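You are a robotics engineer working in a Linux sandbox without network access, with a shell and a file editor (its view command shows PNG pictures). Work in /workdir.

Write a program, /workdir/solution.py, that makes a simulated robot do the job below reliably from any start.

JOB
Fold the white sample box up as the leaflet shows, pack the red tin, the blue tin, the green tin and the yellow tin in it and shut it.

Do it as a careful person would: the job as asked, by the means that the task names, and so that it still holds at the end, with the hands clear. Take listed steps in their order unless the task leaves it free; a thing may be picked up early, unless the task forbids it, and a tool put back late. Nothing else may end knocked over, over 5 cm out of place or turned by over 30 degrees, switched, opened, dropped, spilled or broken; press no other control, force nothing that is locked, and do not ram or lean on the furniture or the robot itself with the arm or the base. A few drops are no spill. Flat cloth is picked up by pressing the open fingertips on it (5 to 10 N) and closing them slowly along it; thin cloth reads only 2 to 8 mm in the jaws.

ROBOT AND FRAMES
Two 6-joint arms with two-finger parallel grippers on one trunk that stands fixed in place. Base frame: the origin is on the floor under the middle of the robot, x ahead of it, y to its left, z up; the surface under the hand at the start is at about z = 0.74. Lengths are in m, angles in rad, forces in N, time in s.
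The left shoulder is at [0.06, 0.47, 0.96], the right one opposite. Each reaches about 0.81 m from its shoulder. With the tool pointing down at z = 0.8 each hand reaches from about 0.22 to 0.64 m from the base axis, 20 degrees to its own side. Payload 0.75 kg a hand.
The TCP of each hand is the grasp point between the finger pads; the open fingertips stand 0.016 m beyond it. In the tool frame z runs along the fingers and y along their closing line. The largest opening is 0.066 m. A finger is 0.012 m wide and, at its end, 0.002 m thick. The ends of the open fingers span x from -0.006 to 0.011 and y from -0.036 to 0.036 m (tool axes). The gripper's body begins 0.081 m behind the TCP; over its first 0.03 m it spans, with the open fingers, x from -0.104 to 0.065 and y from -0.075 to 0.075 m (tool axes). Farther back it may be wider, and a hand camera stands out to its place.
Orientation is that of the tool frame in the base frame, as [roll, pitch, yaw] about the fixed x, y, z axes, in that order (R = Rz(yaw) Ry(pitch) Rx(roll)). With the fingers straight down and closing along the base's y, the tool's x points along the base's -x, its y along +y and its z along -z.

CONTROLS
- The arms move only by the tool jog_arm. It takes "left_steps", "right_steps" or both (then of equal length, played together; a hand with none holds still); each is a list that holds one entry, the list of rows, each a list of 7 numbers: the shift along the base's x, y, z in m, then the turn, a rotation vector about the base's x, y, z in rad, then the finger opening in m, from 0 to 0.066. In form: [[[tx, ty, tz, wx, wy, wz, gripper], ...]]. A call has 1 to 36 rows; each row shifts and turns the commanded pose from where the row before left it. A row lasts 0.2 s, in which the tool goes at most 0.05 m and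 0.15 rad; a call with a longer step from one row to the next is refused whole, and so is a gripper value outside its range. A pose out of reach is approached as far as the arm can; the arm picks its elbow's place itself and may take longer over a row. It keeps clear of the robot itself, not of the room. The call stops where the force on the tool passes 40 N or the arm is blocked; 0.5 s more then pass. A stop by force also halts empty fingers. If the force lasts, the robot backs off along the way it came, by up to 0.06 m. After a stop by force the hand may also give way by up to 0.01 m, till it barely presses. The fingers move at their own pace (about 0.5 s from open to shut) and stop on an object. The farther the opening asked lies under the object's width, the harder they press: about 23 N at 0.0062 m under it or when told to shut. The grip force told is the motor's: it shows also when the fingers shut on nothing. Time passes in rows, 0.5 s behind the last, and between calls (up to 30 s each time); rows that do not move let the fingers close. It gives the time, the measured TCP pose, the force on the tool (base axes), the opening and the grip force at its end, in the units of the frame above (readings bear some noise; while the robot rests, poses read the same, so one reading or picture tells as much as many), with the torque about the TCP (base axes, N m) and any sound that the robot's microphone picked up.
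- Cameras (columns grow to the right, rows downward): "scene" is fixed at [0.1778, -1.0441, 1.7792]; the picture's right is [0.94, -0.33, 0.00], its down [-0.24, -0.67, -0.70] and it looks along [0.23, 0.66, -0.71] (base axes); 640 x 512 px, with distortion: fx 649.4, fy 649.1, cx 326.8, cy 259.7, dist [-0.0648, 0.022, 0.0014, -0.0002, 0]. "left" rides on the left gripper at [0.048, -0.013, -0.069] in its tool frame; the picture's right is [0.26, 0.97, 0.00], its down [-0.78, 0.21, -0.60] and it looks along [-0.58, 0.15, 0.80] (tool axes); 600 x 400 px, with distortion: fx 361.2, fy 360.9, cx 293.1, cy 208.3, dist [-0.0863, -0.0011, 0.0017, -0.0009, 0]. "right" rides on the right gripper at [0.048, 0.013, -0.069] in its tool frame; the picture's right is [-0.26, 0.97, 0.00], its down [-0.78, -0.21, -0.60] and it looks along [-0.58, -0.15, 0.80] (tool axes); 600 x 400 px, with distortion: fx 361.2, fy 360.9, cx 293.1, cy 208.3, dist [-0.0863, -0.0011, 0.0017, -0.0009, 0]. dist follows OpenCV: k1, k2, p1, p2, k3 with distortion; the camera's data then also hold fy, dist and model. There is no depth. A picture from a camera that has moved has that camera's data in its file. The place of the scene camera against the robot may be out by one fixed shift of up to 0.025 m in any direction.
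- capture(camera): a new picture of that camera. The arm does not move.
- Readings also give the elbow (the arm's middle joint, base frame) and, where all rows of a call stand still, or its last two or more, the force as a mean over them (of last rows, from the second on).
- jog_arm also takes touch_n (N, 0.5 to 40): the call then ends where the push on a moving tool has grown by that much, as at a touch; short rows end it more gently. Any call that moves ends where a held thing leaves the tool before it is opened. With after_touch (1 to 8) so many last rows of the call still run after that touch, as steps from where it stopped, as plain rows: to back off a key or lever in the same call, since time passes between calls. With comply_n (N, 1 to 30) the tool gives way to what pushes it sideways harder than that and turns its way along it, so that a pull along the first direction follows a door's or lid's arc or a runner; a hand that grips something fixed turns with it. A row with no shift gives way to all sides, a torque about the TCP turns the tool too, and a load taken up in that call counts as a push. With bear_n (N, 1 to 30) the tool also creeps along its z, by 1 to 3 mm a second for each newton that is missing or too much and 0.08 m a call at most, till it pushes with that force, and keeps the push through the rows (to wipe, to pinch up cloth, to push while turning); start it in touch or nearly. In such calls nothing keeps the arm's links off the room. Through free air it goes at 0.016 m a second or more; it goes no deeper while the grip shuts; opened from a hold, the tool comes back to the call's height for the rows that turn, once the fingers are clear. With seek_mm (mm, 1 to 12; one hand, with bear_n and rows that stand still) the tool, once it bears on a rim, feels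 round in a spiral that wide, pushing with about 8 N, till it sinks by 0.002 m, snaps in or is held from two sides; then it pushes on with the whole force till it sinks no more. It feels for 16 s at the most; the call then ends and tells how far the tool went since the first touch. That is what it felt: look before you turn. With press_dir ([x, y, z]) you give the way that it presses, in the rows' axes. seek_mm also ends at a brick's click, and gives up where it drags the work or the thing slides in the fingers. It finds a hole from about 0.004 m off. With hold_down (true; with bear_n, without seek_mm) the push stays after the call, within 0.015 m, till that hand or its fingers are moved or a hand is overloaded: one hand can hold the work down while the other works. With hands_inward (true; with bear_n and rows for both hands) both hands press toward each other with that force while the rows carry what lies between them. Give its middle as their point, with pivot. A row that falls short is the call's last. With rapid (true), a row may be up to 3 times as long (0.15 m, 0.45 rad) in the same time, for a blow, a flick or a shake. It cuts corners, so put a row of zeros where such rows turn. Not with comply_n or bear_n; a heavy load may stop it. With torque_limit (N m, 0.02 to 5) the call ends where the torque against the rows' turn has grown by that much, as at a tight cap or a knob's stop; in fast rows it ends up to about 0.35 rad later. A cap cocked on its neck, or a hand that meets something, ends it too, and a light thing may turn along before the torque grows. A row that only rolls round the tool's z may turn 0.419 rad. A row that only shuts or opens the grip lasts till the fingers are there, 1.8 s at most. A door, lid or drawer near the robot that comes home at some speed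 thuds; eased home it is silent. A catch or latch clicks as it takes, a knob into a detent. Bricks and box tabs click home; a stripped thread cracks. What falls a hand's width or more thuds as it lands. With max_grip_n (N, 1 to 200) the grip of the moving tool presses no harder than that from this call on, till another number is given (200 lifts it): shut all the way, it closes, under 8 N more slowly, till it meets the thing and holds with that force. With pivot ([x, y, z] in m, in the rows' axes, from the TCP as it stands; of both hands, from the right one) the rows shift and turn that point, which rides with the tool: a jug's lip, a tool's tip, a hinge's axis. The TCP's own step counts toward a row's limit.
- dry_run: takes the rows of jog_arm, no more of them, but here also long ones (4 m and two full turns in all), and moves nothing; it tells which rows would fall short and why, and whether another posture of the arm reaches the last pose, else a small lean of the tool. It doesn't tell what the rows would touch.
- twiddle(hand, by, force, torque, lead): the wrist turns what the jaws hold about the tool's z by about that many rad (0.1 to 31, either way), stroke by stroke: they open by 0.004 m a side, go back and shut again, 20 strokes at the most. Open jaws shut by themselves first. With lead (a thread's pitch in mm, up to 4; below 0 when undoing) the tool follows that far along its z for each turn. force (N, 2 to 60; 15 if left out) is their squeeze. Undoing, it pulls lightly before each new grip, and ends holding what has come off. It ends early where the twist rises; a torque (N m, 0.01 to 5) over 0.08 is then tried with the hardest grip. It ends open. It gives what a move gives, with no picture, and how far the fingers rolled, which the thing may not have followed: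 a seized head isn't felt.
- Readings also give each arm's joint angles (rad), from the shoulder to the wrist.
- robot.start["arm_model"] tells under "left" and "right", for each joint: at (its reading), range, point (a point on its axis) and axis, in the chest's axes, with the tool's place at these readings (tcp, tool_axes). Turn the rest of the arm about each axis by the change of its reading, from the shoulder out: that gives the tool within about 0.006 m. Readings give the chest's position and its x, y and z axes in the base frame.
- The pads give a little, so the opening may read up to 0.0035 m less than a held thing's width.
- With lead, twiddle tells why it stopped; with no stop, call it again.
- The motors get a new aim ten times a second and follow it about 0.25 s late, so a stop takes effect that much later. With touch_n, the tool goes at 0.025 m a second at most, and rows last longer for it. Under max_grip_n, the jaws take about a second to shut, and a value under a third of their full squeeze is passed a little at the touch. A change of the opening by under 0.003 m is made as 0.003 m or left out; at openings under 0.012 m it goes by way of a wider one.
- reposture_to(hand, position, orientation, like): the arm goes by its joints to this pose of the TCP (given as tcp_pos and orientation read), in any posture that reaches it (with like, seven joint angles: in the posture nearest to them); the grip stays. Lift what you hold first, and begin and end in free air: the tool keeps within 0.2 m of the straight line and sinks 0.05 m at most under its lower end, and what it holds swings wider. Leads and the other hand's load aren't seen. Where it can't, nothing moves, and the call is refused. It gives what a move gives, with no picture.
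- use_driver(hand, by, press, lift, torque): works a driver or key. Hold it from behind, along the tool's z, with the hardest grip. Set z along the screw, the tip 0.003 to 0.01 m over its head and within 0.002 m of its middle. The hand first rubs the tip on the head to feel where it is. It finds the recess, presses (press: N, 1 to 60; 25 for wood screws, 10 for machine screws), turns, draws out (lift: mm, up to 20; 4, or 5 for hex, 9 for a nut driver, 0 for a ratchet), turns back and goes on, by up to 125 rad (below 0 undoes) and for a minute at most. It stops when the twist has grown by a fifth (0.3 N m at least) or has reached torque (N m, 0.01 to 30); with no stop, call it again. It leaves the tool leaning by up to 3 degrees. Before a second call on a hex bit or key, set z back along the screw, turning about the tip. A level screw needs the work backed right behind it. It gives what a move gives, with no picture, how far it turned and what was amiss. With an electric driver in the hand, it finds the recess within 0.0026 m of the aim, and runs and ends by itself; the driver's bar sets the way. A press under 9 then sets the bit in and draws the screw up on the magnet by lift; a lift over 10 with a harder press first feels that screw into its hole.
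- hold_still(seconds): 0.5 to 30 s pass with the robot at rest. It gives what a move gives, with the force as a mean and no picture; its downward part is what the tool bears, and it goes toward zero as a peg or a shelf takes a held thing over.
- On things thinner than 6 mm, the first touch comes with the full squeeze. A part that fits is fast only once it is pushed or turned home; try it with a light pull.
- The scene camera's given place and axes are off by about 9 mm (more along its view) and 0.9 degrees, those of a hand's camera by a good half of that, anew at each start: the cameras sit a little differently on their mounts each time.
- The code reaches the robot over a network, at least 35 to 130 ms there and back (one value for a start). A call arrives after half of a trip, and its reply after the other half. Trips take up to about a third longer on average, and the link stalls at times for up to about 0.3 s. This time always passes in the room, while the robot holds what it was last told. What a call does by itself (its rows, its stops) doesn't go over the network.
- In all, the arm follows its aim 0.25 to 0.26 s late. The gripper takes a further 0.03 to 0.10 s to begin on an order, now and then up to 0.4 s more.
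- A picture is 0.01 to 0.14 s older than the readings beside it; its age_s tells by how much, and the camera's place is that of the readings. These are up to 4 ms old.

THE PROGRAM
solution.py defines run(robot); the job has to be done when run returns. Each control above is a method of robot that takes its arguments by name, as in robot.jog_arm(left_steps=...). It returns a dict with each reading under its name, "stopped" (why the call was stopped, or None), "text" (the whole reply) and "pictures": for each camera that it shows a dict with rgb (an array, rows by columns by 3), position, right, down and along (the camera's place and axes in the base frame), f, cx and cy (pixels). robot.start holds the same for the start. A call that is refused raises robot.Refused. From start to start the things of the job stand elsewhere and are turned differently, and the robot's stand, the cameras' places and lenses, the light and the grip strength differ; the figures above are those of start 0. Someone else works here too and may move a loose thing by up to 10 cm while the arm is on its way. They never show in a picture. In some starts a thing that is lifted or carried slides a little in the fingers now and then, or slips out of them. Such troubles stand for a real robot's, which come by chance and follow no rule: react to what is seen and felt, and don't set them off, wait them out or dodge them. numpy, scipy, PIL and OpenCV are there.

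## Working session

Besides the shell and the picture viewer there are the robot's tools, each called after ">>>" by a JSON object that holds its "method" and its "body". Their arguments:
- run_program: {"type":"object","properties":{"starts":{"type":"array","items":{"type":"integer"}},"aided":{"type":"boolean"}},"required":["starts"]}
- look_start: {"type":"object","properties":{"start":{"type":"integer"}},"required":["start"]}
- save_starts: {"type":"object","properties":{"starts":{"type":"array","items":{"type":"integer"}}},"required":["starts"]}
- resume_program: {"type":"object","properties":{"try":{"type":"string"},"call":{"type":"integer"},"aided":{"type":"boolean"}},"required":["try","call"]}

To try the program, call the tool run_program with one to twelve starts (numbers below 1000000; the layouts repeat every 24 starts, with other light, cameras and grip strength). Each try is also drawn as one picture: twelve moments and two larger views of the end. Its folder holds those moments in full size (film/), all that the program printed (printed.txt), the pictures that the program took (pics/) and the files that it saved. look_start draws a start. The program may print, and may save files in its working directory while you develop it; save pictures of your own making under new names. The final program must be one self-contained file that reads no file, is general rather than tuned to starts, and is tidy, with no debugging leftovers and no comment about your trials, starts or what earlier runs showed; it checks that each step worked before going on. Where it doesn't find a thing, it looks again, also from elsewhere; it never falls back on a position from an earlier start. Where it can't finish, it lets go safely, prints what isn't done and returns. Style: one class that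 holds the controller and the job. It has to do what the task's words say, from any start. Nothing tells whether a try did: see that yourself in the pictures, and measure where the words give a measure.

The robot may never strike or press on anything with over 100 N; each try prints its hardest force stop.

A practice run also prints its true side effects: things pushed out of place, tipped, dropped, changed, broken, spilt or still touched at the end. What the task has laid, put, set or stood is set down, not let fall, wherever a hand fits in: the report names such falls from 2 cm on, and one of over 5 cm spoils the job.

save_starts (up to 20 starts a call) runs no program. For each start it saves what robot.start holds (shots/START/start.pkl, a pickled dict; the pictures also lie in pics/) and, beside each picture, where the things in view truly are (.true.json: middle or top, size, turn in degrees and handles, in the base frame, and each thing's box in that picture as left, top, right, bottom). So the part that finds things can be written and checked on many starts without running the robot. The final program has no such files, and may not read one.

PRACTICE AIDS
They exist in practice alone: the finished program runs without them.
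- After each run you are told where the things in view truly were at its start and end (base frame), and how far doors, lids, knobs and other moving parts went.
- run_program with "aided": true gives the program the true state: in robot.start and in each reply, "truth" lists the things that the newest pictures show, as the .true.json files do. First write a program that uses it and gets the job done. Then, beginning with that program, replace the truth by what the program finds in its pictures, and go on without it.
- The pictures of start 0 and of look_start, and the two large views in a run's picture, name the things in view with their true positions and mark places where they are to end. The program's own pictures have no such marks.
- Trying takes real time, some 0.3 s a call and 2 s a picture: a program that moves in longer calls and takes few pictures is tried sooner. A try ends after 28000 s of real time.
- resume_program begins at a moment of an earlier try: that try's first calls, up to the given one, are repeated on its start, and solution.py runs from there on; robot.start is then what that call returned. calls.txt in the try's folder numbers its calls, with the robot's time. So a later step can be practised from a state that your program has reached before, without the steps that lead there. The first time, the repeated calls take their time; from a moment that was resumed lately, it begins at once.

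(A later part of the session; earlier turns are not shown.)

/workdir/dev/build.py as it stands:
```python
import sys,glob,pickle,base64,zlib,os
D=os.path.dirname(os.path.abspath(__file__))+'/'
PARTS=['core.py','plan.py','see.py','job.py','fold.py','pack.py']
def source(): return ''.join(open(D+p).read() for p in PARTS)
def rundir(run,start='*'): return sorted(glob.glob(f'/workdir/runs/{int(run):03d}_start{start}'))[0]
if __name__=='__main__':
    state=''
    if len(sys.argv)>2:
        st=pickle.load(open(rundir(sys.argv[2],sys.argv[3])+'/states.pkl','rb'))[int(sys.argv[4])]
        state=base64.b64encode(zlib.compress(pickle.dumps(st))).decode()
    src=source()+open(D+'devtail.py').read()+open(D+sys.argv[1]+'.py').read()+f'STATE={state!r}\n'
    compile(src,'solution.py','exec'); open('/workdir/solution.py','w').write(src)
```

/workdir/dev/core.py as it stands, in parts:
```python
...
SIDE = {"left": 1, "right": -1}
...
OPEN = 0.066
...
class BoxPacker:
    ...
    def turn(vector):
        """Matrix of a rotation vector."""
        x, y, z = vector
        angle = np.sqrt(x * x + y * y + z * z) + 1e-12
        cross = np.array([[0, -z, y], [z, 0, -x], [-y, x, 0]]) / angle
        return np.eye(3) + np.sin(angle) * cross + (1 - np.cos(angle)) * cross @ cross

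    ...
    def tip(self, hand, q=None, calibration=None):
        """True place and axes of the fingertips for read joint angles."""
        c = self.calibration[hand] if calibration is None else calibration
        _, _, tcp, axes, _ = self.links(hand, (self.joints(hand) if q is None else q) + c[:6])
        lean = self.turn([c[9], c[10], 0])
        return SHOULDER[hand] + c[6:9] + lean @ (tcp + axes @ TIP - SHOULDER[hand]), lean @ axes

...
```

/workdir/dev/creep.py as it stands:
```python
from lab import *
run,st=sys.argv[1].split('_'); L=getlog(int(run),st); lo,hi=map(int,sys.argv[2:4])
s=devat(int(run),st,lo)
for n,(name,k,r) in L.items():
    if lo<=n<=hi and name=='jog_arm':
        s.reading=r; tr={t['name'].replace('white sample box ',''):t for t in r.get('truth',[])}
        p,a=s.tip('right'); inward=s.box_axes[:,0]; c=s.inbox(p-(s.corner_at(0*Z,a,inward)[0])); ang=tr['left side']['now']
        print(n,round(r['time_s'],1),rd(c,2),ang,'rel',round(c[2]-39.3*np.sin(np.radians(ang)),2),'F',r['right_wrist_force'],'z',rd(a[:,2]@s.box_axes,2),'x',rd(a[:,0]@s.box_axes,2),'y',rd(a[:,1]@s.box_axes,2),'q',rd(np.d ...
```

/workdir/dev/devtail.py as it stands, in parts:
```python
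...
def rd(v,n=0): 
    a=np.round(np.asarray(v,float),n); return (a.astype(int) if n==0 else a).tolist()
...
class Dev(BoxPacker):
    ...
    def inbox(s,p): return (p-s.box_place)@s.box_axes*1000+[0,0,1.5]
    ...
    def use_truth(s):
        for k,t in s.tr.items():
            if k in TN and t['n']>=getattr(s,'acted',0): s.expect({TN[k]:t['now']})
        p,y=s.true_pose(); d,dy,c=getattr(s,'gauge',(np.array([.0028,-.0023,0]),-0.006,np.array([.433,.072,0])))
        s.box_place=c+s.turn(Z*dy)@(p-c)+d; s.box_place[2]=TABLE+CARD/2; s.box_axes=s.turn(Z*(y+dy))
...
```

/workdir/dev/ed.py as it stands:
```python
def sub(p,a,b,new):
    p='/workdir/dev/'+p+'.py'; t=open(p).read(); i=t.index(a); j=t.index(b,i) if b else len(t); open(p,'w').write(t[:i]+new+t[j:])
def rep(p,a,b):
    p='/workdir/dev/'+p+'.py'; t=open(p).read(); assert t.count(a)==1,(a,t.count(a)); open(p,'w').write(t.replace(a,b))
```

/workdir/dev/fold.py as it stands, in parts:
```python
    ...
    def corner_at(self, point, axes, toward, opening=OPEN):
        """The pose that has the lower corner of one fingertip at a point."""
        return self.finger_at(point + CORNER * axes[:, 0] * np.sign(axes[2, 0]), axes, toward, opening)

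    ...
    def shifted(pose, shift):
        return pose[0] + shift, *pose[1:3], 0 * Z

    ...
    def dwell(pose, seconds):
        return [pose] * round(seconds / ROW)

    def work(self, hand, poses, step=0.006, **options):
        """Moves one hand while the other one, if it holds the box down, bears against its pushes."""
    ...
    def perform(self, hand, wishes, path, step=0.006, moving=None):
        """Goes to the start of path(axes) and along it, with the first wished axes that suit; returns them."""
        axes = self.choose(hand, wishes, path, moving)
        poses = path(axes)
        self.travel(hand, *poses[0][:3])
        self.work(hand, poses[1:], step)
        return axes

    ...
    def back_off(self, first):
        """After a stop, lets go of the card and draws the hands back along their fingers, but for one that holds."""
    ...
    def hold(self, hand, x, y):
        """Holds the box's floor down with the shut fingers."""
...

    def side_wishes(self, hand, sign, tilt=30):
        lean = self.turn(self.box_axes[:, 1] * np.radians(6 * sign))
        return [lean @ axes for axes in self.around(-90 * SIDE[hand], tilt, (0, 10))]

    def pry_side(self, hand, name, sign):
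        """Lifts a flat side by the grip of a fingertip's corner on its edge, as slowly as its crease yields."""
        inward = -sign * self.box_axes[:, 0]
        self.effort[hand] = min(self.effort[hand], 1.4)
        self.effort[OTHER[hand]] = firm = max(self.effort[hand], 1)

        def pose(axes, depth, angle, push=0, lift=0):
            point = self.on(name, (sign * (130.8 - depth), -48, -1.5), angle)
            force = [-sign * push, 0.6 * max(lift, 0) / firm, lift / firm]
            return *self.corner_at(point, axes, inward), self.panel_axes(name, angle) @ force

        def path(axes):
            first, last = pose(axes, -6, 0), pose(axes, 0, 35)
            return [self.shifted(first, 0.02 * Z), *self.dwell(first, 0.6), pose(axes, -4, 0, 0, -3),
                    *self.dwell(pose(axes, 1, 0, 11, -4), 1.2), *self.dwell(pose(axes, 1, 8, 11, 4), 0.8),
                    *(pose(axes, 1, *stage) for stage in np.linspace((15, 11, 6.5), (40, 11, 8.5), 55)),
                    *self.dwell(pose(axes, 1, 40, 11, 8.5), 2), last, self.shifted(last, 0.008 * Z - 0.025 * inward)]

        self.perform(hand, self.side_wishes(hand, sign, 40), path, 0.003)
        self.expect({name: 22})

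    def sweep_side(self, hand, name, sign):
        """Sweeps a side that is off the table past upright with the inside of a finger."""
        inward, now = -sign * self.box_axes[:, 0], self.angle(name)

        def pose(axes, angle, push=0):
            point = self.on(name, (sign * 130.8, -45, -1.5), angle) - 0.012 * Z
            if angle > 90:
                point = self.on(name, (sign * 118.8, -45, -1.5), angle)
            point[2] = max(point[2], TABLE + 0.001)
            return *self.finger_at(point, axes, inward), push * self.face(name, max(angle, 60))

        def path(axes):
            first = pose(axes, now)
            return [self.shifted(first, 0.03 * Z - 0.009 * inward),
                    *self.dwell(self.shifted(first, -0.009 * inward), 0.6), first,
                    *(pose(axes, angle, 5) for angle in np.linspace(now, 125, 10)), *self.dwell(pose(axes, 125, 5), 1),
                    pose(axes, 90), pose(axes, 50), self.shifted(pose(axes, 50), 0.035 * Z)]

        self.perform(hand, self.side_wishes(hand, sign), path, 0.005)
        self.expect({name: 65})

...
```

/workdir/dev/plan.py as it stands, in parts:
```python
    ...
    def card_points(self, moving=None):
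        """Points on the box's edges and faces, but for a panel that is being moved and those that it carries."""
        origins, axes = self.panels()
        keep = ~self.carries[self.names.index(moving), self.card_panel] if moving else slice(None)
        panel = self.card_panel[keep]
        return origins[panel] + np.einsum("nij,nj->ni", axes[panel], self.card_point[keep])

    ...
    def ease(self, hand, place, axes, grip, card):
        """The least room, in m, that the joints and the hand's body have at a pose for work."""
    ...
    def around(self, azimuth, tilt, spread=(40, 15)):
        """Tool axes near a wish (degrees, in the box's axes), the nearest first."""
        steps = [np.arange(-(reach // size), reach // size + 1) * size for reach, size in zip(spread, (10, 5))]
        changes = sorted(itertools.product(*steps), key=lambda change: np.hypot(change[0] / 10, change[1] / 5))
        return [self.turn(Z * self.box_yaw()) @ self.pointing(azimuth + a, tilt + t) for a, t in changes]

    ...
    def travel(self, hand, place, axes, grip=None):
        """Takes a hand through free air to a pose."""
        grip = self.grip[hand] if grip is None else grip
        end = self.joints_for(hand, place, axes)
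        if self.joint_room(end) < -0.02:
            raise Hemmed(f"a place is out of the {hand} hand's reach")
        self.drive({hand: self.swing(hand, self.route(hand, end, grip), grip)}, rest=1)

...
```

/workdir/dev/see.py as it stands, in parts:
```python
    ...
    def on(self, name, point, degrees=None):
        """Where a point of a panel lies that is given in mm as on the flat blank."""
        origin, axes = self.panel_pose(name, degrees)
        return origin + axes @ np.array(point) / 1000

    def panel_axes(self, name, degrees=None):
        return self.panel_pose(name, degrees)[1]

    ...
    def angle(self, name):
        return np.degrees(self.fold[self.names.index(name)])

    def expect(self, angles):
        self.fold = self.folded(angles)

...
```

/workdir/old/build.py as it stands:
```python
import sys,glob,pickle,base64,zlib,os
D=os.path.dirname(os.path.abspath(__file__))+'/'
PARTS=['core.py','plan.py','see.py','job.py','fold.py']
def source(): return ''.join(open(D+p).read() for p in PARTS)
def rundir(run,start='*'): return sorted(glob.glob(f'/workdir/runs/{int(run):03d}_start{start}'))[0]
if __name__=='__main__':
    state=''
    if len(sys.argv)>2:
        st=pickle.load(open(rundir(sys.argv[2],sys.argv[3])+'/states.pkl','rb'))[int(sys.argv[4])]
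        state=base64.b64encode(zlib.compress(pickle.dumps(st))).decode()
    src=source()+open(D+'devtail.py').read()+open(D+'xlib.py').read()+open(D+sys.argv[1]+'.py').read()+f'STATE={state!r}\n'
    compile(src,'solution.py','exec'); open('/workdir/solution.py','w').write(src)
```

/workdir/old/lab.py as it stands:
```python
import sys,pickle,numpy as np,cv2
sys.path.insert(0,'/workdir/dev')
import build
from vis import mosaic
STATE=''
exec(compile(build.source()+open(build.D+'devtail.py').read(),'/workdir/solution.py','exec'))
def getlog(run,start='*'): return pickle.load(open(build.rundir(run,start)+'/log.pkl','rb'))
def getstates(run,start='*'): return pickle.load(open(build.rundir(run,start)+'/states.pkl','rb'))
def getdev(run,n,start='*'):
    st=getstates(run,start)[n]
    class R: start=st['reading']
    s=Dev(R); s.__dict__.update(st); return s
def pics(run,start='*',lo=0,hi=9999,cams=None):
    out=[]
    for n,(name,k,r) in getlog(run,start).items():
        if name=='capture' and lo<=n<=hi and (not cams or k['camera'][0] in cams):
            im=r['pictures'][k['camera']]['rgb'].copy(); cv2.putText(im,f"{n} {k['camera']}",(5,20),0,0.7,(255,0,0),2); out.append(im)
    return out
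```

```bash
cd /workdir && python3 - <<'E'
import sys; sys.path.insert(0,'dev')
from ed import *
sub('fold','    def side_wishes(','    def sweep_side','''    def side_wishes(self, hand, sign):
        lean = self.turn(self.box_axes[:, 1] * np.radians(6 * sign))
        return [lean @ axes for axes in self.around(-90 * SIDE[hand], 30, (0, 10))]

    def pry_side(self, hand, name, sign):
        """Lifts a flat side as slowly as its crease yields, by a fingertip that is pressed down beside its edge."""
        inward = -sign * self.box_axes[:, 0]

        def pose(axes, depth, angle, push=0, lift=0):
            point = self.on(name, (sign * (130.8 - depth), -48, -1.5), angle)
            return *self.corner_at(point, axes, inward), self.panel_axes(name, angle) @ [-sign * push, 0, lift]

        def path(axes):
            first, last = pose(axes, -6, 0), pose(axes, 0, 35)
            return [self.shifted(first, 0.02 * Z), *self.dwell(first, 0.6), pose(axes, -4, 0, 0, -2),
                    *self.dwell(pose(axes, 1, 0, 4, -2), 0.6), *self.dwell(pose(axes, 1, 0, 4, -12), 0.6),
                    *self.dwell(pose(axes, 1, 0, 11, -12), 1), *self.dwell(pose(axes, 1, 8, 11, 4), 0.8),
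                    *(pose(axes, 1, *stage) for stage in np.linspace((16, 11, 5.5), (42, 11, 7.5), 55)),
                    *self.dwell(pose(axes, 1, 42, 11, 7.5), 2), last, self.shifted(last, 0.008 * Z - 0.025 * inward)]

        self.perform(hand, self.around(-90 * SIDE[hand], 40, (0, 10)), path, 0.003)
        self.expect({name: 22})

''')
E
python3 dev/build.py xb 58 52 119; sed -n 1,135p dev/plan.py
```

```text
    # ------------------------------------------------------------------ keeping clear

    def hand_distance(self, points, pose, opening):
        """Least distances of points from a hand's fingers and from its body."""
        local = (points - pose[0]) @ pose[1]
        x, y, back = np.abs(local[:, 0]), np.abs(local[:, 1]) - opening / 2, -local[:, 2]
        fingers = np.max([-back, back - 0.09, 0.936 * (x - 0.005 - 0.377 * back), x - 0.03,
                          0.92 * (y - 0.002 - 0.42 * back), y - 0.028, -y], axis=0)
        beyond = np.abs(local[:, None] - BODY[:, 0]) - BODY[:, 1]
        body = np.linalg.norm(np.maximum(beyond, 0), axis=2) + np.minimum(beyond.max(2), 0)
        return fingers.min(), body.min()

    @staticmethod
    def hand_points(pose, opening):
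        """Points spread over a hand's fingers and over its body."""
        fingers = [[a * (0.005 + 0.377 * back), b * (opening / 2 + 0.002 + 0.4 * back), -back]
                   for back in (0, 0.02, 0.04, 0.065) for a in (-1, 1) for b in (-1, 1)]
        grid = np.stack(np.meshgrid(np.linspace(-1, 1, 5), np.linspace(-1, 1, 5), (-1, 0, 1)), -1).reshape(-1, 1, 3)
        body = (BODY[:, 0] + grid * BODY[:, 1]).reshape(-1, 3)
        return pose[0] + fingers @ pose[1].T, pose[0] + body @ pose[1].T

    def card_points(self, moving=None):
        """Points on the box's edges and faces, but for a panel that is being moved and those that it carries."""
        origins, axes = self.panels()
        keep = ~self.carries[self.names.index(moving), self.card_panel] if moving else slice(None)
        panel = self.card_panel[keep]
        return origins[panel] + np.einsum("nij,nj->ni", axes[panel], self.card_point[keep])

    def arm_gap(self, q, grip):
        """Distance between the two arms, for joint angles and openings by hand."""
        poses = {hand: self.tip(hand, q[hand]) for hand in HANDS}
        forearms = {hand: np.linspace(*self.links(hand, q[hand])[:2], 9) for hand in HANDS}
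        gaps = [np.linalg.norm(forearms["left"][:, None] - forearms["right"], axis=2).min() - 0.08]
        for hand, other in OTHER.items():
            points = np.vstack(self.hand_points(poses[other], grip[other]))
            gaps += [*self.hand_distance(points, poses[hand], grip[hand]),
                     min(self.hand_distance(forearms[other], poses[hand], grip[hand])) - 0.04]
        return min(gaps)

    def room_gap(self, points):
        """Distance of points from the table, the cloths around the work, the robot's stand and the leaflet."""
        x, y, z = points.T
        cloths = np.maximum(np.minimum(0.32 - np.abs(y), np.maximum(0.57 - x, -0.17 - y)), z - 0.79)
        return min((z - TABLE).min(), cloths.min(), np.maximum(x - 0.178, z - 0.86).min(),
                   np.max([0.82 * (self.leaflet_foot - x + 0.7 * (z - TABLE)), y + 0.12, z - 1.01], axis=0).min())

    def free_gap(self, hand, q, grip, card):
        """How far a hand that is on its way stays from all else."""
        pose = self.tip(hand, q)
        other = OTHER[hand]
        return min(*self.hand_distance(card, pose, grip), self.room_gap(np.vstack(self.hand_points(pose, grip))),
                   self.arm_gap({hand: q, other: self.joints(other)}, {hand: grip, other: self.grip[other]}) - 0.005)

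    def ease(self, hand, place, axes, grip, card):
        """The least room, in m, that the joints and the hand's body have at a pose for work."""
        q, other = self.joints_for(hand, place, axes), OTHER[hand]
        room = 0.15 * self.joint_room(q)
        if room < 0:
            return room
        return min(room, self.room_gap(self.hand_points((place, axes), grip)[1]),
                   self.hand_distance(card, (place, axes), grip)[1],
                   self.arm_gap({hand: q, other: self.joints(other)}, {hand: grip, other: self.grip[other]}))

    def around(self, azimuth, tilt, spread=(40, 15)):
        """Tool axes near a wish (degrees, in the box's axes), the nearest first."""
        steps = [np.arange(-(reach // size), reach // size + 1) * size for reach, size in zip(spread, (10, 5))]
        changes = sorted(itertools.product(*steps), key=lambda change: np.hypot(change[0] / 10, change[1] / 5))
        return [self.turn(Z * self.box_yaw()) @ self.pointing(azimuth + a, tilt + t) for a, t in changes]

    def choose(self, hand, wishes, path, moving=None, enough=0.012):
        """The first of the wished tool axes, or its half turn, that leaves the hand room all along path(axes)."""
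        card, best = self.card_points(moving), (0.0, None)
        for wish in wishes:
            for axes in (wish, wish * [-1, -1, 1]):
                room = np.inf
                for pose in path(axes):
                    room = min(room, self.ease(hand, *pose[:3], card))
                    if room <= best[0]:
                        break
                else:
                    best = (room, axes)
            if best[0] > enough:
                break
        if best[1] is None:
            raise Hemmed(f"the {hand} hand has no room for its work")
        return best[1]

    def route(self, hand, end, grip):
        """Joint-angle stations of a free way to the joint angles end."""
        start, card, wide = self.goal[hand], self.card_points(), max(grip, self.grip[hand])

        def raised(q, height, back):
            place, axes = self.tip(hand, q)
            place, outward = place + max(height - place[2], 0) * Z, self.unit((place - SHOULDER[hand]) * [1, 1, 0])
            for nearer in np.arange(back, back + 0.15, 0.005):
                up = self.joints_for(hand, place - nearer * outward, axes)
                if up[2] > min(q[2], BENT) - 0.05:
                    break
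            return np.clip(up, JOINT_LOW, JOINT_HIGH)

        enough = min(0.025, *(self.free_gap(hand, q, wide, card) - 0.003 for q in (start, end)))
        best = (-np.inf, None)
        for height, back in ((0.82, 0), (0.87, 0), (0.87, 0.08), (0.93, 0), (0.93, 0.16), (1.0, 0.05), (1.02, 0.2)):
            stations = [raised(start, height, 0), raised(start, height, back), raised(end, height, back),
                        raised(end, height, 0), end]
            gap = min(self.free_gap(hand, q, wide, card) for a, b in zip([start] + stations, stations)
                      for q in np.linspace(a, b, int(np.abs((b - a) * [3, 3, 2, 1, 1, 0.7]).max() / 0.1) + 2)[1:])
            if gap > best[0]:
                best = (gap, stations)
            if gap >= enough:
                break
        if best[0] < min(enough, 0.003):
            raise Hemmed(f"no free way for the {hand} hand")
        return [b for a, b in zip([start] + best[1], best[1]) if np.abs(b - a).max() > 1e-4] or [end]

    def travel(self, hand, place, axes, grip=None):
        """Takes a hand through free air to a pose."""
        grip = self.grip[hand] if grip is None else grip
        end = self.joints_for(hand, place, axes)
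        if self.joint_room(end) < -0.02:
            raise Hemmed(f"a place is out of the {hand} hand's reach")
        self.drive({hand: self.swing(hand, self.route(hand, end, grip), grip)}, rest=1)

    def park(self, hand):
        """Lets go of the box, and takes the hand out of the other one's way."""
        if self.force[hand].any():
            self.lift_off(hand, 0.07)
        place = np.array([0.33, 0.38 * SIDE[hand], 1.02])
        if np.linalg.norm(self.tip(hand)[0] - place) > 0.03:
            self.travel(hand, place, self.pointing(-20 * SIDE[hand], 10), OPEN)

    def clear(self):
        for hand in sorted(HANDS, key=lambda hand: (self.force[hand].any(), -SIDE[hand] * self.tip(hand)[0][1])):
            self.park(hand)
```

>>> {"method": "resume_program", "body": {"try": "058_start52", "call": 119, "aided": true}}

```text
start 52: the program ran to its end; ended at 362 s after 18 calls; force stops 0; side effects: sample box is still touched; picture: runs/064_start52/film.png
truly, at the start (base frame, m): white sample box middle [0.351, 0.042, 0.741], turned -1.0 degrees; red tin middle [0.317, -0.244, 0.754], turned -99.0 degrees; white sample box inside top [0.351, 0.044, 0.743], turned -1.0 degrees; blue tin middle [0.395, -0.24, 0.754], turned -90.0 degrees; green tin middle [0.473, -0.236, 0.754], turned -81.0 degrees; yellow tin middle [0.551, -0.231, 0.754], turned -72.0 degrees; green cloth middle [0.46, -0.414, 0.758], its own corners [[0.438, -0.306, 0.741], [0.443, -0.423, 0.745], [0.451, -0.579, 0.741], [0.55, -0.345, 0.741]], 38% lying open; tin carrier middle [0.434, -0.238, 0.743], turned -87.0 degrees; white sample box left side middle [0.24, 0.044, 0.741], turned to 0.0 degrees (shut 90.0, open 0.0); white sample box inner wall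 middle [0.348, -0.104, 0.741], turned to -0.0 degrees (shut 90.0, open 0.0); white sample box left front ear middle [0.238, -0.058, 0.741], turned to 0.0 degrees (shut 90.0, open 0.0); white sample box front wall middle [0.349, -0.059, 0.741], turned to -0.0 degrees (shut 90.0, open 0.0); white sample box left back ear middle [0.242, 0.145, 0.741], turned to 0.0 degrees (shut 90.0, open 0.0); white sample box wall top middle [0.348, -0.082, 0.741], turned to -0.0 degrees (shut 90.0, open 0.0); white sample box back wall middle [0.353, 0.144, 0.741], turned to -0.0 degrees (shut 90.0, open 0.0); white sample box right front ear middle [0.46, -0.062, 0.741], turned to -0.0 degrees (shut 90.0, open 0.0)
truly, at the end (base frame, m): white sample box middle [0.392, 0.003, 0.741], turned -2.0 degrees; red tin middle [0.317, -0.244, 0.754], turned -99.0 degrees; white sample box inside top [0.392, 0.005, 0.743], turned -2.0 degrees; blue tin middle [0.395, -0.24, 0.754], turned -90.0 degrees; green tin middle [0.473, -0.236, 0.754], turned -81.0 degrees; yellow tin middle [0.551, -0.231, 0.754], turned -72.0 degrees; white sample box left front ear middle [0.278, -0.096, 0.742], turned to 0.0 degrees (shut 90.0, open 0.0); white sample box left side middle [0.281, 0.007, 0.742], turned to 0.0 degrees (shut 90.0, open 0.0); white sample box front wall middle [0.389, -0.098, 0.742], turned to 0.1 degrees (shut 90.0, open 0.0); white sample box wall top middle [0.388, -0.121, 0.742], turned to -0.0 degrees (shut 90.0, open 0.0); white sample box right side middle [0.499, 0.0, 0.753], turned to 35.7 degrees (shut 90.0, open 0.0); white sample box inner wall middle [0.388, -0.143, 0.742], turned to 0.0 degrees (shut 90.0, open 0.0); white sample box right front ear middle [0.496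, -0.102, 0.753], turned to 0.0 degrees (shut 90.0, open 0.0); white sample box back wall middle [0.395, 0.105, 0.742], turned to 0.0 degrees (shut 90.0, open 0.0); white sample box left back ear middle [0.284, 0.107, 0.742], turned to 0.0 degrees (shut 90.0, open 0.0); tin carrier middle [0.434, -0.238, 0.743], turned -87.0 degrees
truly, parts that move: white sample box left side turns from 90 (shut) to 0 (open) degrees: 0 at the start, 0 to 0 on the way, 0 at the end; white sample box inner wall turns from 90 (shut) to 0 (open) degrees: -0 at the start, -0 to -0 on the way, 0 at the end; white sample box left front ear turns from 90 (shut) to 0 (open) degrees: 0 at the start, 0 to 0 on the way, 0 at the end; white sample box front wall turns from 90 (shut) to 0 (open) degrees: -0 at the start, -0 to 0.1 on the way, 0.1 at the end; white sample box left back ear turns from 90 (shut) to 0 (open) degrees: 0 at the start, 0 to 0 on the way, 0 at the end; white sample box wall top turns from 90 (shut) to 0 (open) degrees: -0 at the start, -0 to -0 on the way, -0 at the end; white sample box back wall turns from 90 (shut) to 0 (open) degrees: -0 at the start, -0 to -0 on the way, 0 at the end; white sample box right front ear turns from 90 (shut) to 0 (open) degrees: -0 at the start, -0 to -0 on the way, 0 at the end
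137  box [392, 3, 741] y-2 t0 sR=36
 0@0 1@32 2@34 3@93 4@117
137  box [392, 3, 741] y-2 t0 sR=36
== end @137 t=362
```

```bash
cd /workdir/dev && python3 creep.py 64_52 122 138 | cut -c1-170
```

```text
122 330.6 [-137.2, -48.88, 20.5] 0.0 rel 20.5 F [0.5, 1.7, 4.9] z [-0.01, 0.7, -0.71] x [0.0, -0.71, -0.7] y [-1.0, -0.01, 0.0] q [54, 32, 118, 103, 24, -136]
123 333.9 [-127.14, -47.59, 3.02] 0.0 rel 3.02 F [-6.4, -6.0, 8.1] z [-0.0, 0.71, -0.71] x [0.0, -0.71, -0.71] y [-1.0, -0.0, 0.0] q [52, 36, 116, 106, 25, -141]
124 336.2 [-125.26, -47.78, 2.28] -0.0 rel 2.28 F [-14.4, -7.8, 19.7] z [-0.0, 0.71, -0.71] x [0.0, -0.71, -0.71] y [-1.0, -0.0, -0.0] q [52, 36, 116, 106, 25, -140]
125 338.4 [-109.72, -51.34, 10.33] -0.0 rel 10.33 F [6.9, 8.4, -9.4] z [0.04, 0.7, -0.71] x [-0.02, -0.71, -0.7] y [-1.0, 0.04, -0.01] q [51, 35, 116, 105, 23, -139]
126 340.4 [-107.58, -52.86, 15.03] 0.0 rel 15.03 F [4.8, 6.9, -10.4] z [0.04, 0.7, -0.71] x [-0.02, -0.71, -0.7] y [-1.0, 0.04, -0.01] q [51, 34, 116, 103, 23, -137]
127 342.2 [-106.82, -53.23, 17.49] 0.0 rel 17.49 F [5.5, 6.8, -10.2] z [0.04, 0.7, -0.71] x [-0.02, -0.71, -0.7] y [-1.0, 0.05, -0.01] q [50, 34, 116, 103, 23, -137]
128 344.1 [-105.72, -54.22, 18.61] 0.0 rel 18.61 F [6.9, 9.4, -10.0] z [0.04, 0.7, -0.71] x [-0.03, -0.71, -0.7] y [-1.0, 0.05, -0.01] q [50, 33, 116, 103, 23, -136]
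129 345.9 [-104.49, -56.01, 18.94] 0.0 rel 18.94 F [2.4, 2.8, -9.0] z [0.05, 0.69, -0.72] x [-0.03, -0.72, -0.7] y [-1.0, 0.05, -0.01] q [50, 33, 116, 101, 22, -135]
130 347.7 [-103.05, -54.32, 20.59] 0.0 rel 20.59 F [-1.2, -0.1, -6.7] z [0.05, 0.7, -0.72] x [-0.03, -0.72, -0.7] y [-1.0, 0.05, -0.02] q [50, 33, 116, 101, 22, -134]
131 349.6 [-101.11, -54.21, 22.06] 0.0 rel 22.06 F [-0.2, 1.1, -8.6] z [0.05, 0.7, -0.72] x [-0.02, -0.72, -0.7] y [-1.0, 0.05, -0.02] q [50, 33, 116, 100, 22, -134]
132 351.4 [-100.42, -54.77, 22.51] 0.0 rel 22.51 F [-1.0, 1.4, -7.9] z [0.05, 0.7, -0.72] x [-0.02, -0.72, -0.7] y [-1.0, 0.05, -0.02] q [50, 33, 116, 99, 22, -133]
133 353.5 [-99.24, -55.79, 23.95] 0.0 rel 23.95 F [-0.3, -1.6, -7.8] z [0.05, 0.69, -0.72] x [-0.03, -0.72, -0.69] y [-1.0, 0.05, -0.01] q [50, 33, 115, 97, 22, -131]
134 355.3 [-98.24, -55.76, 24.46] 0.0 rel 24.46 F [-0.8, -0.6, -7.7] z [0.05, 0.69, -0.72] x [-0.02, -0.72, -0.69] y [-1.0, 0.05, -0.02] q [50, 32, 115, 97, 22, -131]
135 357.2 [-97.1, -55.42, 25.04] 0.0 rel 25.04 F [-1.1, 0.1, -7.7] z [0.05, 0.69, -0.72] x [-0.02, -0.72, -0.69] y [-1.0, 0.05, -0.02] q [49, 32, 115, 97, 22, -131]
136 359.0 [-96.66, -55.23, 25.9] 0.0 rel 25.9 F [-0.5, 0.8, -7.4] z [0.05, 0.69, -0.72] x [-0.02, -0.72, -0.69] y [-1.0, 0.05, -0.02] q [49, 32, 115, 97, 22, -131]
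137 362.0 [-150.92, -49.22, 29.34] 0.0 rel 29.34 F [7.6, 8.8, -9.6] z [-0.01, 0.7, -0.72] x [0.01, -0.72, -0.7] y [-1.0, -0.01, 0.0] q [55, 30, 120, 104, 22, -135]
```

```bash
cd /workdir && python3 - <<'E'
import sys; sys.path.insert(0,'dev')
from ed import *
rep('fold','''            return [self.shifted(first, 0.02 * Z), *self.dwell(first, 0.6), pose(axes, -4, 0, 0, -2),
                    *self.dwell(pose(axes, 1, 0, 4, -2), 0.6), *self.dwell(pose(axes, 1, 0, 4, -12), 0.6),
''','''            return [self.shifted(first, 0.02 * Z), first, *self.dwell(pose(axes, -6, 0, 0, -5), 0.8),
                    *self.dwell(pose(axes, 1, 0, 6, -5), 0.6), *self.dwell(pose(axes, 1, 0, 6, -12), 0.6),
''')
E
python3 dev/build.py xb 58 52 119
```

```text
(no output)
```

>>> {"method": "resume_program", "body": {"try": "058_start52", "call": 119, "aided": true}}

```text
start 52: the program ran to its end; ended at 362 s after 18 calls; force stops 0; side effects: sample box is still touched; picture: runs/065_start52/film.png
truly, at the start (base frame, m): white sample box middle [0.351, 0.042, 0.741], turned -1.0 degrees; red tin middle [0.317, -0.244, 0.754], turned -99.0 degrees; white sample box inside top [0.351, 0.044, 0.743], turned -1.0 degrees; blue tin middle [0.395, -0.24, 0.754], turned -90.0 degrees; green tin middle [0.473, -0.236, 0.754], turned -81.0 degrees; yellow tin middle [0.551, -0.231, 0.754], turned -72.0 degrees; green cloth middle [0.46, -0.414, 0.758], its own corners [[0.438, -0.306, 0.741], [0.443, -0.423, 0.745], [0.451, -0.579, 0.741], [0.55, -0.345, 0.741]], 38% lying open; tin carrier middle [0.434, -0.238, 0.743], turned -87.0 degrees; white sample box left side middle [0.24, 0.044, 0.741], turned to 0.0 degrees (shut 90.0, open 0.0); white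 sample box inner wall middle [0.348, -0.104, 0.741], turned to -0.0 degrees (shut 90.0, open 0.0); white sample box left front ear middle [0.238, -0.058, 0.741], turned to 0.0 degrees (shut 90.0, open 0.0); white sample box front wall middle [0.349, -0.059, 0.741], turned to -0.0 degrees (shut 90.0, open 0.0); white sample box left back ear middle [0.242, 0.145, 0.741], turned to 0.0 degrees (shut 90.0, open 0.0); white sample box wall top middle [0.348, -0.082, 0.741], turned to -0.0 degrees (shut 90.0, open 0.0); white sample box back wall middle [0.353, 0.144, 0.741], turned to -0.0 degrees (shut 90.0, open 0.0); white sample box right front ear middle [0.46, -0.062, 0.741], turned to -0.0 degrees (shut 90.0, open 0.0)
truly, at the end (base frame, m): white sample box middle [0.393, 0.004, 0.741], turned -2.0 degrees; red tin middle [0.317, -0.244, 0.754], turned -99.0 degrees; white sample box inside top [0.393, 0.005, 0.743], turned -2.0 degrees; blue tin middle [0.395, -0.24, 0.754], turned -90.0 degrees; green tin middle [0.473, -0.236, 0.754], turned -81.0 degrees; yellow tin middle [0.551, -0.231, 0.754], turned -72.0 degrees; white sample box left front ear middle [0.279, -0.096, 0.742], turned to 0.0 degrees (shut 90.0, open 0.0); white sample box left side middle [0.281, 0.007, 0.742], turned to 1.1 degrees (shut 90.0, open 0.0); white sample box front wall middle [0.39, -0.098, 0.742], turned to 0.1 degrees (shut 90.0, open 0.0); white sample box wall top middle [0.389, -0.12, 0.742], turned to -0.0 degrees (shut 90.0, open 0.0); white sample box right side middle [0.5, 0.001, 0.753], turned to 35.7 degrees (shut 90.0, open 0.0); white sample box inner wall middle [0.388, -0.143, 0.742], turned to 0.0 degrees (shut 90.0, open 0.0); white sample box right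 front ear middle [0.497, -0.102, 0.753], turned to 0.0 degrees (shut 90.0, open 0.0); white sample box back wall middle [0.395, 0.105, 0.741], turned to 0.0 degrees (shut 90.0, open 0.0); white sample box left back ear middle [0.285, 0.107, 0.742], turned to 0.0 degrees (shut 90.0, open 0.0); tin carrier middle [0.434, -0.238, 0.743], turned -87.0 degrees
truly, parts that move: white sample box left side turns from 90 (shut) to 0 (open) degrees: 0 at the start, 0 to 1.2 on the way, 1.1 at the end; white sample box inner wall turns from 90 (shut) to 0 (open) degrees: -0 at the start, -0 to -0 on the way, 0 at the end; white sample box left front ear turns from 90 (shut) to 0 (open) degrees: 0 at the start, 0 to 0 on the way, 0 at the end; white sample box front wall turns from 90 (shut) to 0 (open) degrees: -0 at the start, -0 to 0.1 on the way, 0.1 at the end; white sample box left back ear turns from 90 (shut) to 0 (open) degrees: 0 at the start, 0 to 0 on the way, 0 at the end; white sample box wall top turns from 90 (shut) to 0 (open) degrees: -0 at the start, -0 to -0 on the way, -0 at the end; white sample box back wall turns from 90 (shut) to 0 (open) degrees: -0 at the start, -0 to -0 on the way, 0 at the end; white sample box right front ear turns from 90 (shut) to 0 (open) degrees: -0 at the start, -0 to -0 on the way, 0 at the end
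137  box [393, 4, 741] y-2 t0 sL=1 sR=36
 0@0 1@32 2@34 3@93 4@117
137  box [393, 4, 741] y-2 t0 sL=1 sR=36
== end @137 t=362
```

```bash
cd /workdir/dev && python3 creep.py 65_52 122 140 | cut -c1-90
```

```text
122 330.8 [-136.65, -48.83, 20.53] 0.0 rel 20.53 F [1.0, 2.3, 4.7] z [-0.0, 0.7, -0.71] x 
123 334.2 [-129.83, -46.9, 1.98] 0.0 rel 1.98 F [-14.9, -8.3, 14.7] z [-0.0, 0.71, -0.71] 
124 336.3 [-129.44, -46.94, 1.43] 0.0 rel 1.43 F [-16.3, -7.4, 21.2] z [-0.0, 0.71, -0.71]
125 338.5 [-111.85, -53.42, 9.56] 1.2 rel 8.74 F [2.7, 3.0, -8.6] z [0.03, 0.7, -0.71] x [
126 340.5 [-109.09, -54.71, 13.83] 1.2 rel 13.01 F [2.2, 3.3, -9.8] z [0.04, 0.7, -0.72] x
127 342.3 [-108.49, -54.87, 16.16] 1.2 rel 15.33 F [2.2, 4.1, -10.3] z [0.03, 0.7, -0.72] 
128 344.3 [-107.73, -56.02, 16.14] 1.2 rel 15.32 F [0.8, 2.0, -9.0] z [0.03, 0.69, -0.72] 
129 346.1 [-106.75, -55.77, 18.67] 1.2 rel 17.85 F [2.7, 2.1, -9.4] z [0.04, 0.7, -0.72] x
130 347.9 [-103.17, -54.84, 20.86] 1.2 rel 20.04 F [-0.6, -0.4, -6.9] z [0.05, 0.7, -0.72]
131 349.7 [-101.09, -54.44, 21.91] 1.2 rel 21.09 F [-1.6, 1.1, -7.2] z [0.05, 0.7, -0.72] 
132 351.6 [-99.78, -55.17, 22.9] 1.2 rel 22.08 F [0.8, -0.5, -8.0] z [0.05, 0.7, -0.72] x 
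133 353.4 [-99.62, -54.62, 23.86] 1.1 rel 23.1 F [-0.9, -0.3, -7.9] z [0.05, 0.7, -0.72] x
134 355.2 [-98.16, -54.91, 24.69] 1.1 rel 23.93 F [-1.4, 0.0, -7.3] z [0.05, 0.7, -0.72] x
135 357.1 [-97.23, -54.95, 25.7] 1.1 rel 24.95 F [2.5, 2.7, -7.9] z [0.05, 0.69, -0.72] x 
136 358.9 [-96.88, -54.66, 25.9] 1.1 rel 25.15 F [3.0, 2.1, -7.4] z [0.05, 0.69, -0.72] x 
137 362.1 [-150.7, -48.66, 28.58] 1.1 rel 27.83 F [6.9, 8.4, -9.7] z [-0.01, 0.7, -0.71] x
```

```bash
cd /workdir && python3 - <<'E'
import sys; sys.path.insert(0,'dev')
from ed import *
rep('fold','def side_wishes(self, hand, sign):','def side_wishes(self, hand, sign, tilt=30):')
rep('fold','self.around(-90 * SIDE[hand], 30, (0, 10))]','self.around(-90 * SIDE[hand], tilt, (0, 10))]')
rep('fold','self.perform(hand, self.around(-90 * SIDE[hand], 40, (0, 10)), path, 0.003)','self.perform(hand, self.side_wishes(hand, sign, 40), path, 0.003)')
E
python3 dev/build.py xb 58 52 119
```

```text
(no output)
```

>>> {"method": "resume_program", "body": {"try": "058_start52", "call": 119, "aided": true}}

```text
start 52: the program ran to its end; ended at 363 s after 18 calls; force stops 0; side effects: sample box is still touched; picture: runs/066_start52/film.png
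truly, at the start (base frame, m): white sample box middle [0.351, 0.042, 0.741], turned -1.0 degrees; red tin middle [0.317, -0.244, 0.754], turned -99.0 degrees; white sample box inside top [0.351, 0.044, 0.743], turned -1.0 degrees; blue tin middle [0.395, -0.24, 0.754], turned -90.0 degrees; green tin middle [0.473, -0.236, 0.754], turned -81.0 degrees; yellow tin middle [0.551, -0.231, 0.754], turned -72.0 degrees; green cloth middle [0.46, -0.414, 0.758], its own corners [[0.438, -0.306, 0.741], [0.443, -0.423, 0.745], [0.451, -0.579, 0.741], [0.55, -0.345, 0.741]], 38% lying open; tin carrier middle [0.434, -0.238, 0.743], turned -87.0 degrees; white sample box left side middle [0.24, 0.044, 0.741], turned to 0.0 degrees (shut 90.0, open 0.0); white sample box inner wall middle [0.348, -0.104, 0.741], turned to -0.0 degrees (shut 90.0, open 0.0); white sample box left front ear middle [0.238, -0.058, 0.741], turned to 0.0 degrees (shut 90.0, open 0.0); white sample box front wall middle [0.349, -0.059, 0.741], turned to -0.0 degrees (shut 90.0, open 0.0); white sample box left back ear middle [0.242, 0.145, 0.741], turned to 0.0 degrees (shut 90.0, open 0.0); white sample box wall top middle [0.348, -0.082, 0.741], turned to -0.0 degrees (shut 90.0, open 0.0); white sample box back wall middle [0.353, 0.144, 0.741], turned to -0.0 degrees (shut 90.0, open 0.0); white sample box right front ear middle [0.46, -0.062, 0.741], turned to -0.0 degrees (shut 90.0, open 0.0)
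truly, at the end (base frame, m): white sample box middle [0.394, 0.003, 0.741], turned -1.0 degrees; red tin middle [0.317, -0.244, 0.754], turned -99.0 degrees; white sample box inside top [0.394, 0.005, 0.743], turned -1.0 degrees; blue tin middle [0.395, -0.24, 0.754], turned -90.0 degrees; green tin middle [0.473, -0.236, 0.754], turned -81.0 degrees; yellow tin middle [0.551, -0.231, 0.754], turned -72.0 degrees; white sample box left front ear middle [0.282, -0.098, 0.742], turned to 0.0 degrees (shut 90.0, open 0.0); white sample box left side middle [0.283, 0.004, 0.742], turned to 0.0 degrees (shut 90.0, open 0.0); white sample box front wall middle [0.393, -0.098, 0.742], turned to 0.1 degrees (shut 90.0, open 0.0); white sample box wall top middle [0.393, -0.121, 0.742], turned to -0.0 degrees (shut 90.0, open 0.0); white sample box right side middle [0.502, 0.002, 0.753], turned to 35.7 degrees (shut 90.0, open 0.0); white sample box inner wall middle [0.392, -0.144, 0.742], turned to 0.0 degrees (shut 90.0, open 0.0); white sample box right front ear middle [0.5, -0.101, 0.753], turned to 0.0 degrees (shut 90.0, open 0.0); white sample box back wall middle [0.395, 0.104, 0.742], turned to 0.0 degrees (shut 90.0, open 0.0); white sample box left back ear middle [0.284, 0.105, 0.742], turned to 0.1 degrees (shut 90.0, open 0.0); tin carrier middle [0.434, -0.238, 0.743], turned -87.0 degrees
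truly, parts that move: white sample box left side turns from 90 (shut) to 0 (open) degrees: 0 at the start, 0 to 13.1 on the way, 0 at the end; white sample box inner wall turns from 90 (shut) to 0 (open) degrees: -0 at the start, -0 to -0 on the way, 0 at the end; white sample box left front ear turns from 90 (shut) to 0 (open) degrees: 0 at the start, 0 to 0 on the way, 0 at the end; white sample box front wall turns from 90 (shut) to 0 (open) degrees: -0 at the start, -0 to 0.1 on the way, 0.1 at the end; white sample box left back ear turns from 90 (shut) to 0 (open) degrees: 0 at the start, 0 to 0.1 on the way, 0.1 at the end; white sample box wall top turns from 90 (shut) to 0 (open) degrees: -0 at the start, -0 to -0 on the way, -0 at the end; white sample box back wall turns from 90 (shut) to 0 (open) degrees: -0 at the start, -0 to -0 on the way, 0 at the end; white sample box right front ear turns from 90 (shut) to 0 (open) degrees: -0 at the start, -0 to -0 on the way, 0 at the end
137  box [394, 3, 741] y-1 t0 sR=36
 0@0 1@32 2@34 3@93 4@117
137  box [394, 3, 741] y-1 t0 sR=36
== end @137 t=363
```

```bash
cd /workdir/dev && python3 creep.py 66_52 122 140 | cut -c1-70
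```

```text
122 331.7 [-139.3, -46.79, 21.91] 0.0 rel 21.91 F [-6.0, -6.3, 8.0] z 
123 335.2 [-131.6, -47.46, -0.29] 0.0 rel -0.29 F [-12.9, -7.6, 13.1] 
124 337.4 [-129.5, -47.37, -0.12] 0.0 rel -0.12 F [-12.3, -2.7, 20.8] 
125 339.7 [-128.42, -50.59, 2.53] 3.4 rel 0.2 F [-5.3, 6.4, -13.9] z [
126 341.7 [-127.96, -50.88, 7.56] 11.0 rel 0.06 F [-2.7, 9.4, -14.5] z
127 343.5 [-127.67, -51.07, 9.06] 13.1 rel 0.15 F [-7.5, 7.2, -15.2] z
128 345.3 [-110.07, -55.13, 17.71] 0.0 rel 17.71 F [2.1, 1.1, -9.0] z 
129 347.2 [-108.45, -56.27, 18.34] 0.0 rel 18.34 F [-0.3, -0.2, -9.7] 
130 349.1 [-106.86, -56.96, 19.28] 0.0 rel 19.28 F [-0.8, -1.5, -7.6] 
131 350.9 [-103.38, -54.43, 22.14] 0.0 rel 22.14 F [0.2, -1.4, -8.8] z
132 352.7 [-102.73, -54.32, 23.77] 0.0 rel 23.77 F [-2.3, -1.3, -8.2] 
133 354.5 [-102.19, -53.9, 24.82] 0.0 rel 24.82 F [-1.7, -1.3, -8.5] z
134 356.4 [-99.78, -54.21, 25.96] 0.0 rel 25.96 F [-2.5, -1.5, -7.0] z
135 358.2 [-99.33, -54.57, 26.58] 0.0 rel 26.58 F [0.0, 0.8, -9.5] z [
136 360.0 [-98.92, -54.21, 27.17] 0.0 rel 27.17 F [0.8, 1.6, -9.3] z [
137 363.2 [-150.27, -49.09, 28.51] 0.0 rel 28.51 F [7.6, 9.0, -10.3] z
```

```bash
cd /workdir && cat > dev/xb.py <<'E'
def exp(s):
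    global CHEAT,MAXSTOP; MAXSTOP=8
    hand,name,sign='right','side left',-1
    s.expect({name:0}); s.hold('left',0,-35)
    for closed,lean,tilt,flip,N,Fy in [(0,6,45,0,7,0),(0,6,45,0,7,5),(0,6,45,0,7,10),(1,6,45,0,7,-4),(1,6,45,0,7,0),(1,6,45,0,7,4),(1,6,45,0,7,8),(0,6,45,1,7,0),(0,6,45,1,7,5),(0,6,25,1,7,0),(0,15,45,0,7,0),(0,15,45,1,7,0),(0,25,45,1,7,0),(0,6,55,0,7,0)]:
        s.acted=0; s.use_truth(); inward=-sign*s.box_axes[:,0]
        if s.angle(name)>2: print('set',s.angle(name)); break
        axes=s.turn(s.box_axes[:,1]*np.radians(lean*sign))@s.around(90,tilt,(0,0))[0]
        if flip: axes=axes*[-1,-1,1]
        def pose(depth,angle=0,push=0,lift=0,fy=0): return *s.corner_at(s.on(name,(sign*(130.8-depth),-48,-1.5),angle),axes,inward),s.panel_axes(name,angle)@[-sign*push,fy,lift]
        def corner():
            p,a=s.tip(hand); return s.inbox(p-(s.corner_at(0*Z,a,inward)[0]))
        e=s.ease(hand,*pose(0)[:3],s.card_points())
        if e<0: print(lean,tilt,flip,'no room',round(e,3)); continue
        try:
            s.travel(hand,*s.shifted(pose(-6),0.025*Z)[:3])
            s.work(hand,[*s.dwell(pose(-6),.6),pose(-4,0,0,-3),*s.dwell(pose(1,0,N,-4,Fy/2),1.2)],0.003); c0=corner(); H=[]; ang=0
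            for k in range(1,12):
                if closed: p=(s.tip(hand)[0]+0.001*Z,axes,OPEN,pose(1,ang,N,0.9*k,Fy)[3])
                else: p=pose(1,2.2*k,N,min(1.1*k,5.5),Fy)
                s.work(hand,[p]*2,0.003); c=corner()
                if c[0]>c0[0]+6: break
                ang=s.tr['left side']['now']; H.append(f"{ang:.0f}/{c[1]-c0[1]:.0f}")
                if ang>13: break
            print(closed,lean,tilt,flip,N,Fy,rd(c0,1),*H)
            s.work(hand,[s.shifted(pose(0),0.02*Z)])
        except Unfinished as e: print(lean,tilt,flip,e); s.back_off(hand)
E
python3 dev/build.py xb 58 52 119
```

```text
(no output)
```

>>> {"method": "resume_program", "body": {"try": "058_start52", "call": 119, "aided": true}}

```text
start 52: the program ran to its end; ended at 441 s after 68 calls; force stops 0; side effects: sample box is still touched; picture: runs/067_start52/film.png
truly, at the start (base frame, m): white sample box middle [0.351, 0.042, 0.741], turned -1.0 degrees; red tin middle [0.317, -0.244, 0.754], turned -99.0 degrees; white sample box inside top [0.351, 0.044, 0.743], turned -1.0 degrees; blue tin middle [0.395, -0.24, 0.754], turned -90.0 degrees; green tin middle [0.473, -0.236, 0.754], turned -81.0 degrees; yellow tin middle [0.551, -0.231, 0.754], turned -72.0 degrees; green cloth middle [0.46, -0.414, 0.758], its own corners [[0.438, -0.306, 0.741], [0.443, -0.423, 0.745], [0.451, -0.579, 0.741], [0.55, -0.345, 0.741]], 38% lying open; tin carrier middle [0.434, -0.238, 0.743], turned -87.0 degrees; white sample box left side middle [0.24, 0.044, 0.741], turned to 0.0 degrees (shut 90.0, open 0.0); white sample box inner wall middle [0.348, -0.104, 0.741], turned to -0.0 degrees (shut 90.0, open 0.0); white sample box left front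 ear middle [0.238, -0.058, 0.741], turned to 0.0 degrees (shut 90.0, open 0.0); white sample box front wall middle [0.349, -0.059, 0.741], turned to -0.0 degrees (shut 90.0, open 0.0); white sample box left back ear middle [0.242, 0.145, 0.741], turned to 0.0 degrees (shut 90.0, open 0.0); white sample box wall top middle [0.348, -0.082, 0.741], turned to -0.0 degrees (shut 90.0, open 0.0); white sample box back wall middle [0.353, 0.144, 0.741], turned to -0.0 degrees (shut 90.0, open 0.0); white sample box right front ear middle [0.46, -0.062, 0.741], turned to -0.0 degrees (shut 90.0, open 0.0)
truly, at the end (base frame, m): white sample box middle [0.394, 0.003, 0.741], turned -2.0 degrees; red tin middle [0.317, -0.244, 0.754], turned -99.0 degrees; white sample box inside top [0.394, 0.005, 0.743], turned -2.0 degrees; blue tin middle [0.395, -0.24, 0.754], turned -90.0 degrees; green tin middle [0.473, -0.236, 0.754], turned -81.0 degrees; yellow tin middle [0.551, -0.231, 0.754], turned -72.0 degrees; white sample box left front ear middle [0.279, -0.094, 0.742], turned to 0.0 degrees (shut 90.0, open 0.0); white sample box left side middle [0.282, 0.008, 0.742], turned to 0.0 degrees (shut 90.0, open 0.0); white sample box front wall middle [0.389, -0.098, 0.742], turned to 0.1 degrees (shut 90.0, open 0.0); white sample box wall top middle [0.389, -0.121, 0.742], turned to -0.0 degrees (shut 90.0, open 0.0); white sample box right side middle [0.501, -0.001, 0.753], turned to 35.7 degrees (shut 90.0, open 0.0); white sample box inner wall middle [0.388, -0.143, 0.742], turned to 0.0 degrees (shut 90.0, open 0.0); white sample box right front ear middle [0.497, -0.103, 0.753], turned to 0.0 degrees (shut 90.0, open 0.0); white sample box back wall middle [0.398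, 0.105, 0.741], turned to -0.0 degrees (shut 90.0, open 0.0); white sample box left back ear middle [0.287, 0.108, 0.742], turned to 0.0 degrees (shut 90.0, open 0.0); white sample box right back ear middle [0.505, 0.1, 0.753], turned to 0.0 degrees (shut 90.0, open 0.0)
truly, parts that move: white sample box left side turns from 90 (shut) to 0 (open) degrees: 0 at the start, 0 to 13.4 on the way, 0 at the end; white sample box inner wall turns from 90 (shut) to 0 (open) degrees: -0 at the start, -0 to -0 on the way, 0 at the end; white sample box left front ear turns from 90 (shut) to 0 (open) degrees: 0 at the start, 0 to 0 on the way, 0 at the end; white sample box front wall turns from 90 (shut) to 0 (open) degrees: -0 at the start, -0 to 0.1 on the way, 0.1 at the end; white sample box left back ear turns from 90 (shut) to 0 (open) degrees: 0 at the start, 0 to 0 on the way, 0 at the end; white sample box wall top turns from 90 (shut) to 0 (open) degrees: -0 at the start, -0 to -0 on the way, -0 at the end; white sample box back wall turns from 90 (shut) to 0 (open) degrees: -0 at the start, -0 to -0 on the way, -0 at the end; white sample box right front ear turns from 90 (shut) to 0 (open) degrees: -0 at the start, -0 to -0 on the way, 0 at the end
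0 6 45 0 7 0 [-130.3, -49.4, -0.4] 0/0 1/0 4/0 6/-0 8/1 9/1
0 6 45 0 7 5 [-130.2, -48.9, -0.4] 1/1 2/1 4/2
0 6 45 0 7 10 [-130.3, -48.1, -0.2]
1 6 45 0 7 -4 [-130.0, -50.2, -0.6] 1/-1 1/-2 2/-3 2/-4 5/-4 6/-5
1 6 45 0 7 0 [-130.0, -47.7, -0.5] 0/-0 1/0 0/0 1/0 1/1 1/1 1/2 1/2 1/2 2/2 2/2
1 6 45 0 7 4 [-129.7, -48.9, -0.6] 2/-0 4/0 5/0 5/0
1 6 45 0 7 8 [-129.9, -48.4, -0.3] 1/5
6 45 1 no room -0.01
6 45 1 no room -0.01
6 25 1 no room -0.005
15 45 0 no room -0.009
15 45 1 no room -0.008
25 45 1 no room -0.013
0 6 55 0 7 0 [-130.0, -48.9, -0.7] 2/-0 5/-1 7/-0 10/-0 10/-1 13/-1 13/-1
 0@0 1@32 2@34 3@93 4@117
187  box [394, 3, 741] y-2 t0 sR=36
== end @187 t=441
```

```bash
cd /workdir && python3 - <<'E'
t=open('dev/xb.py').read()
import re
i=t.index('[(0,6,45,0,7,0)'); j=t.index(']:',i)
t=t[:i]+'[(0,6,50,0,7,0),(0,6,50,0,7,-2),(0,6,55,0,5,0),(0,6,60,0,5,0),(0,6,50,0,5,0),(0,9,55,0,5,0),(0,4,55,0,5,0),(0,6,55,0,7,0),(0,6,55,0,9,0),(0,6,55,0,11,0),(0,6,50,0,11,0)'+t[j:]
t=t.replace("for k in range(1,12):","for k in range(1,20):").replace("                if ang>13: break\n","")
open('dev/xb.py','w').write(t)
E
python3 dev/build.py xb 58 52 119
```

```text
(no output)
```

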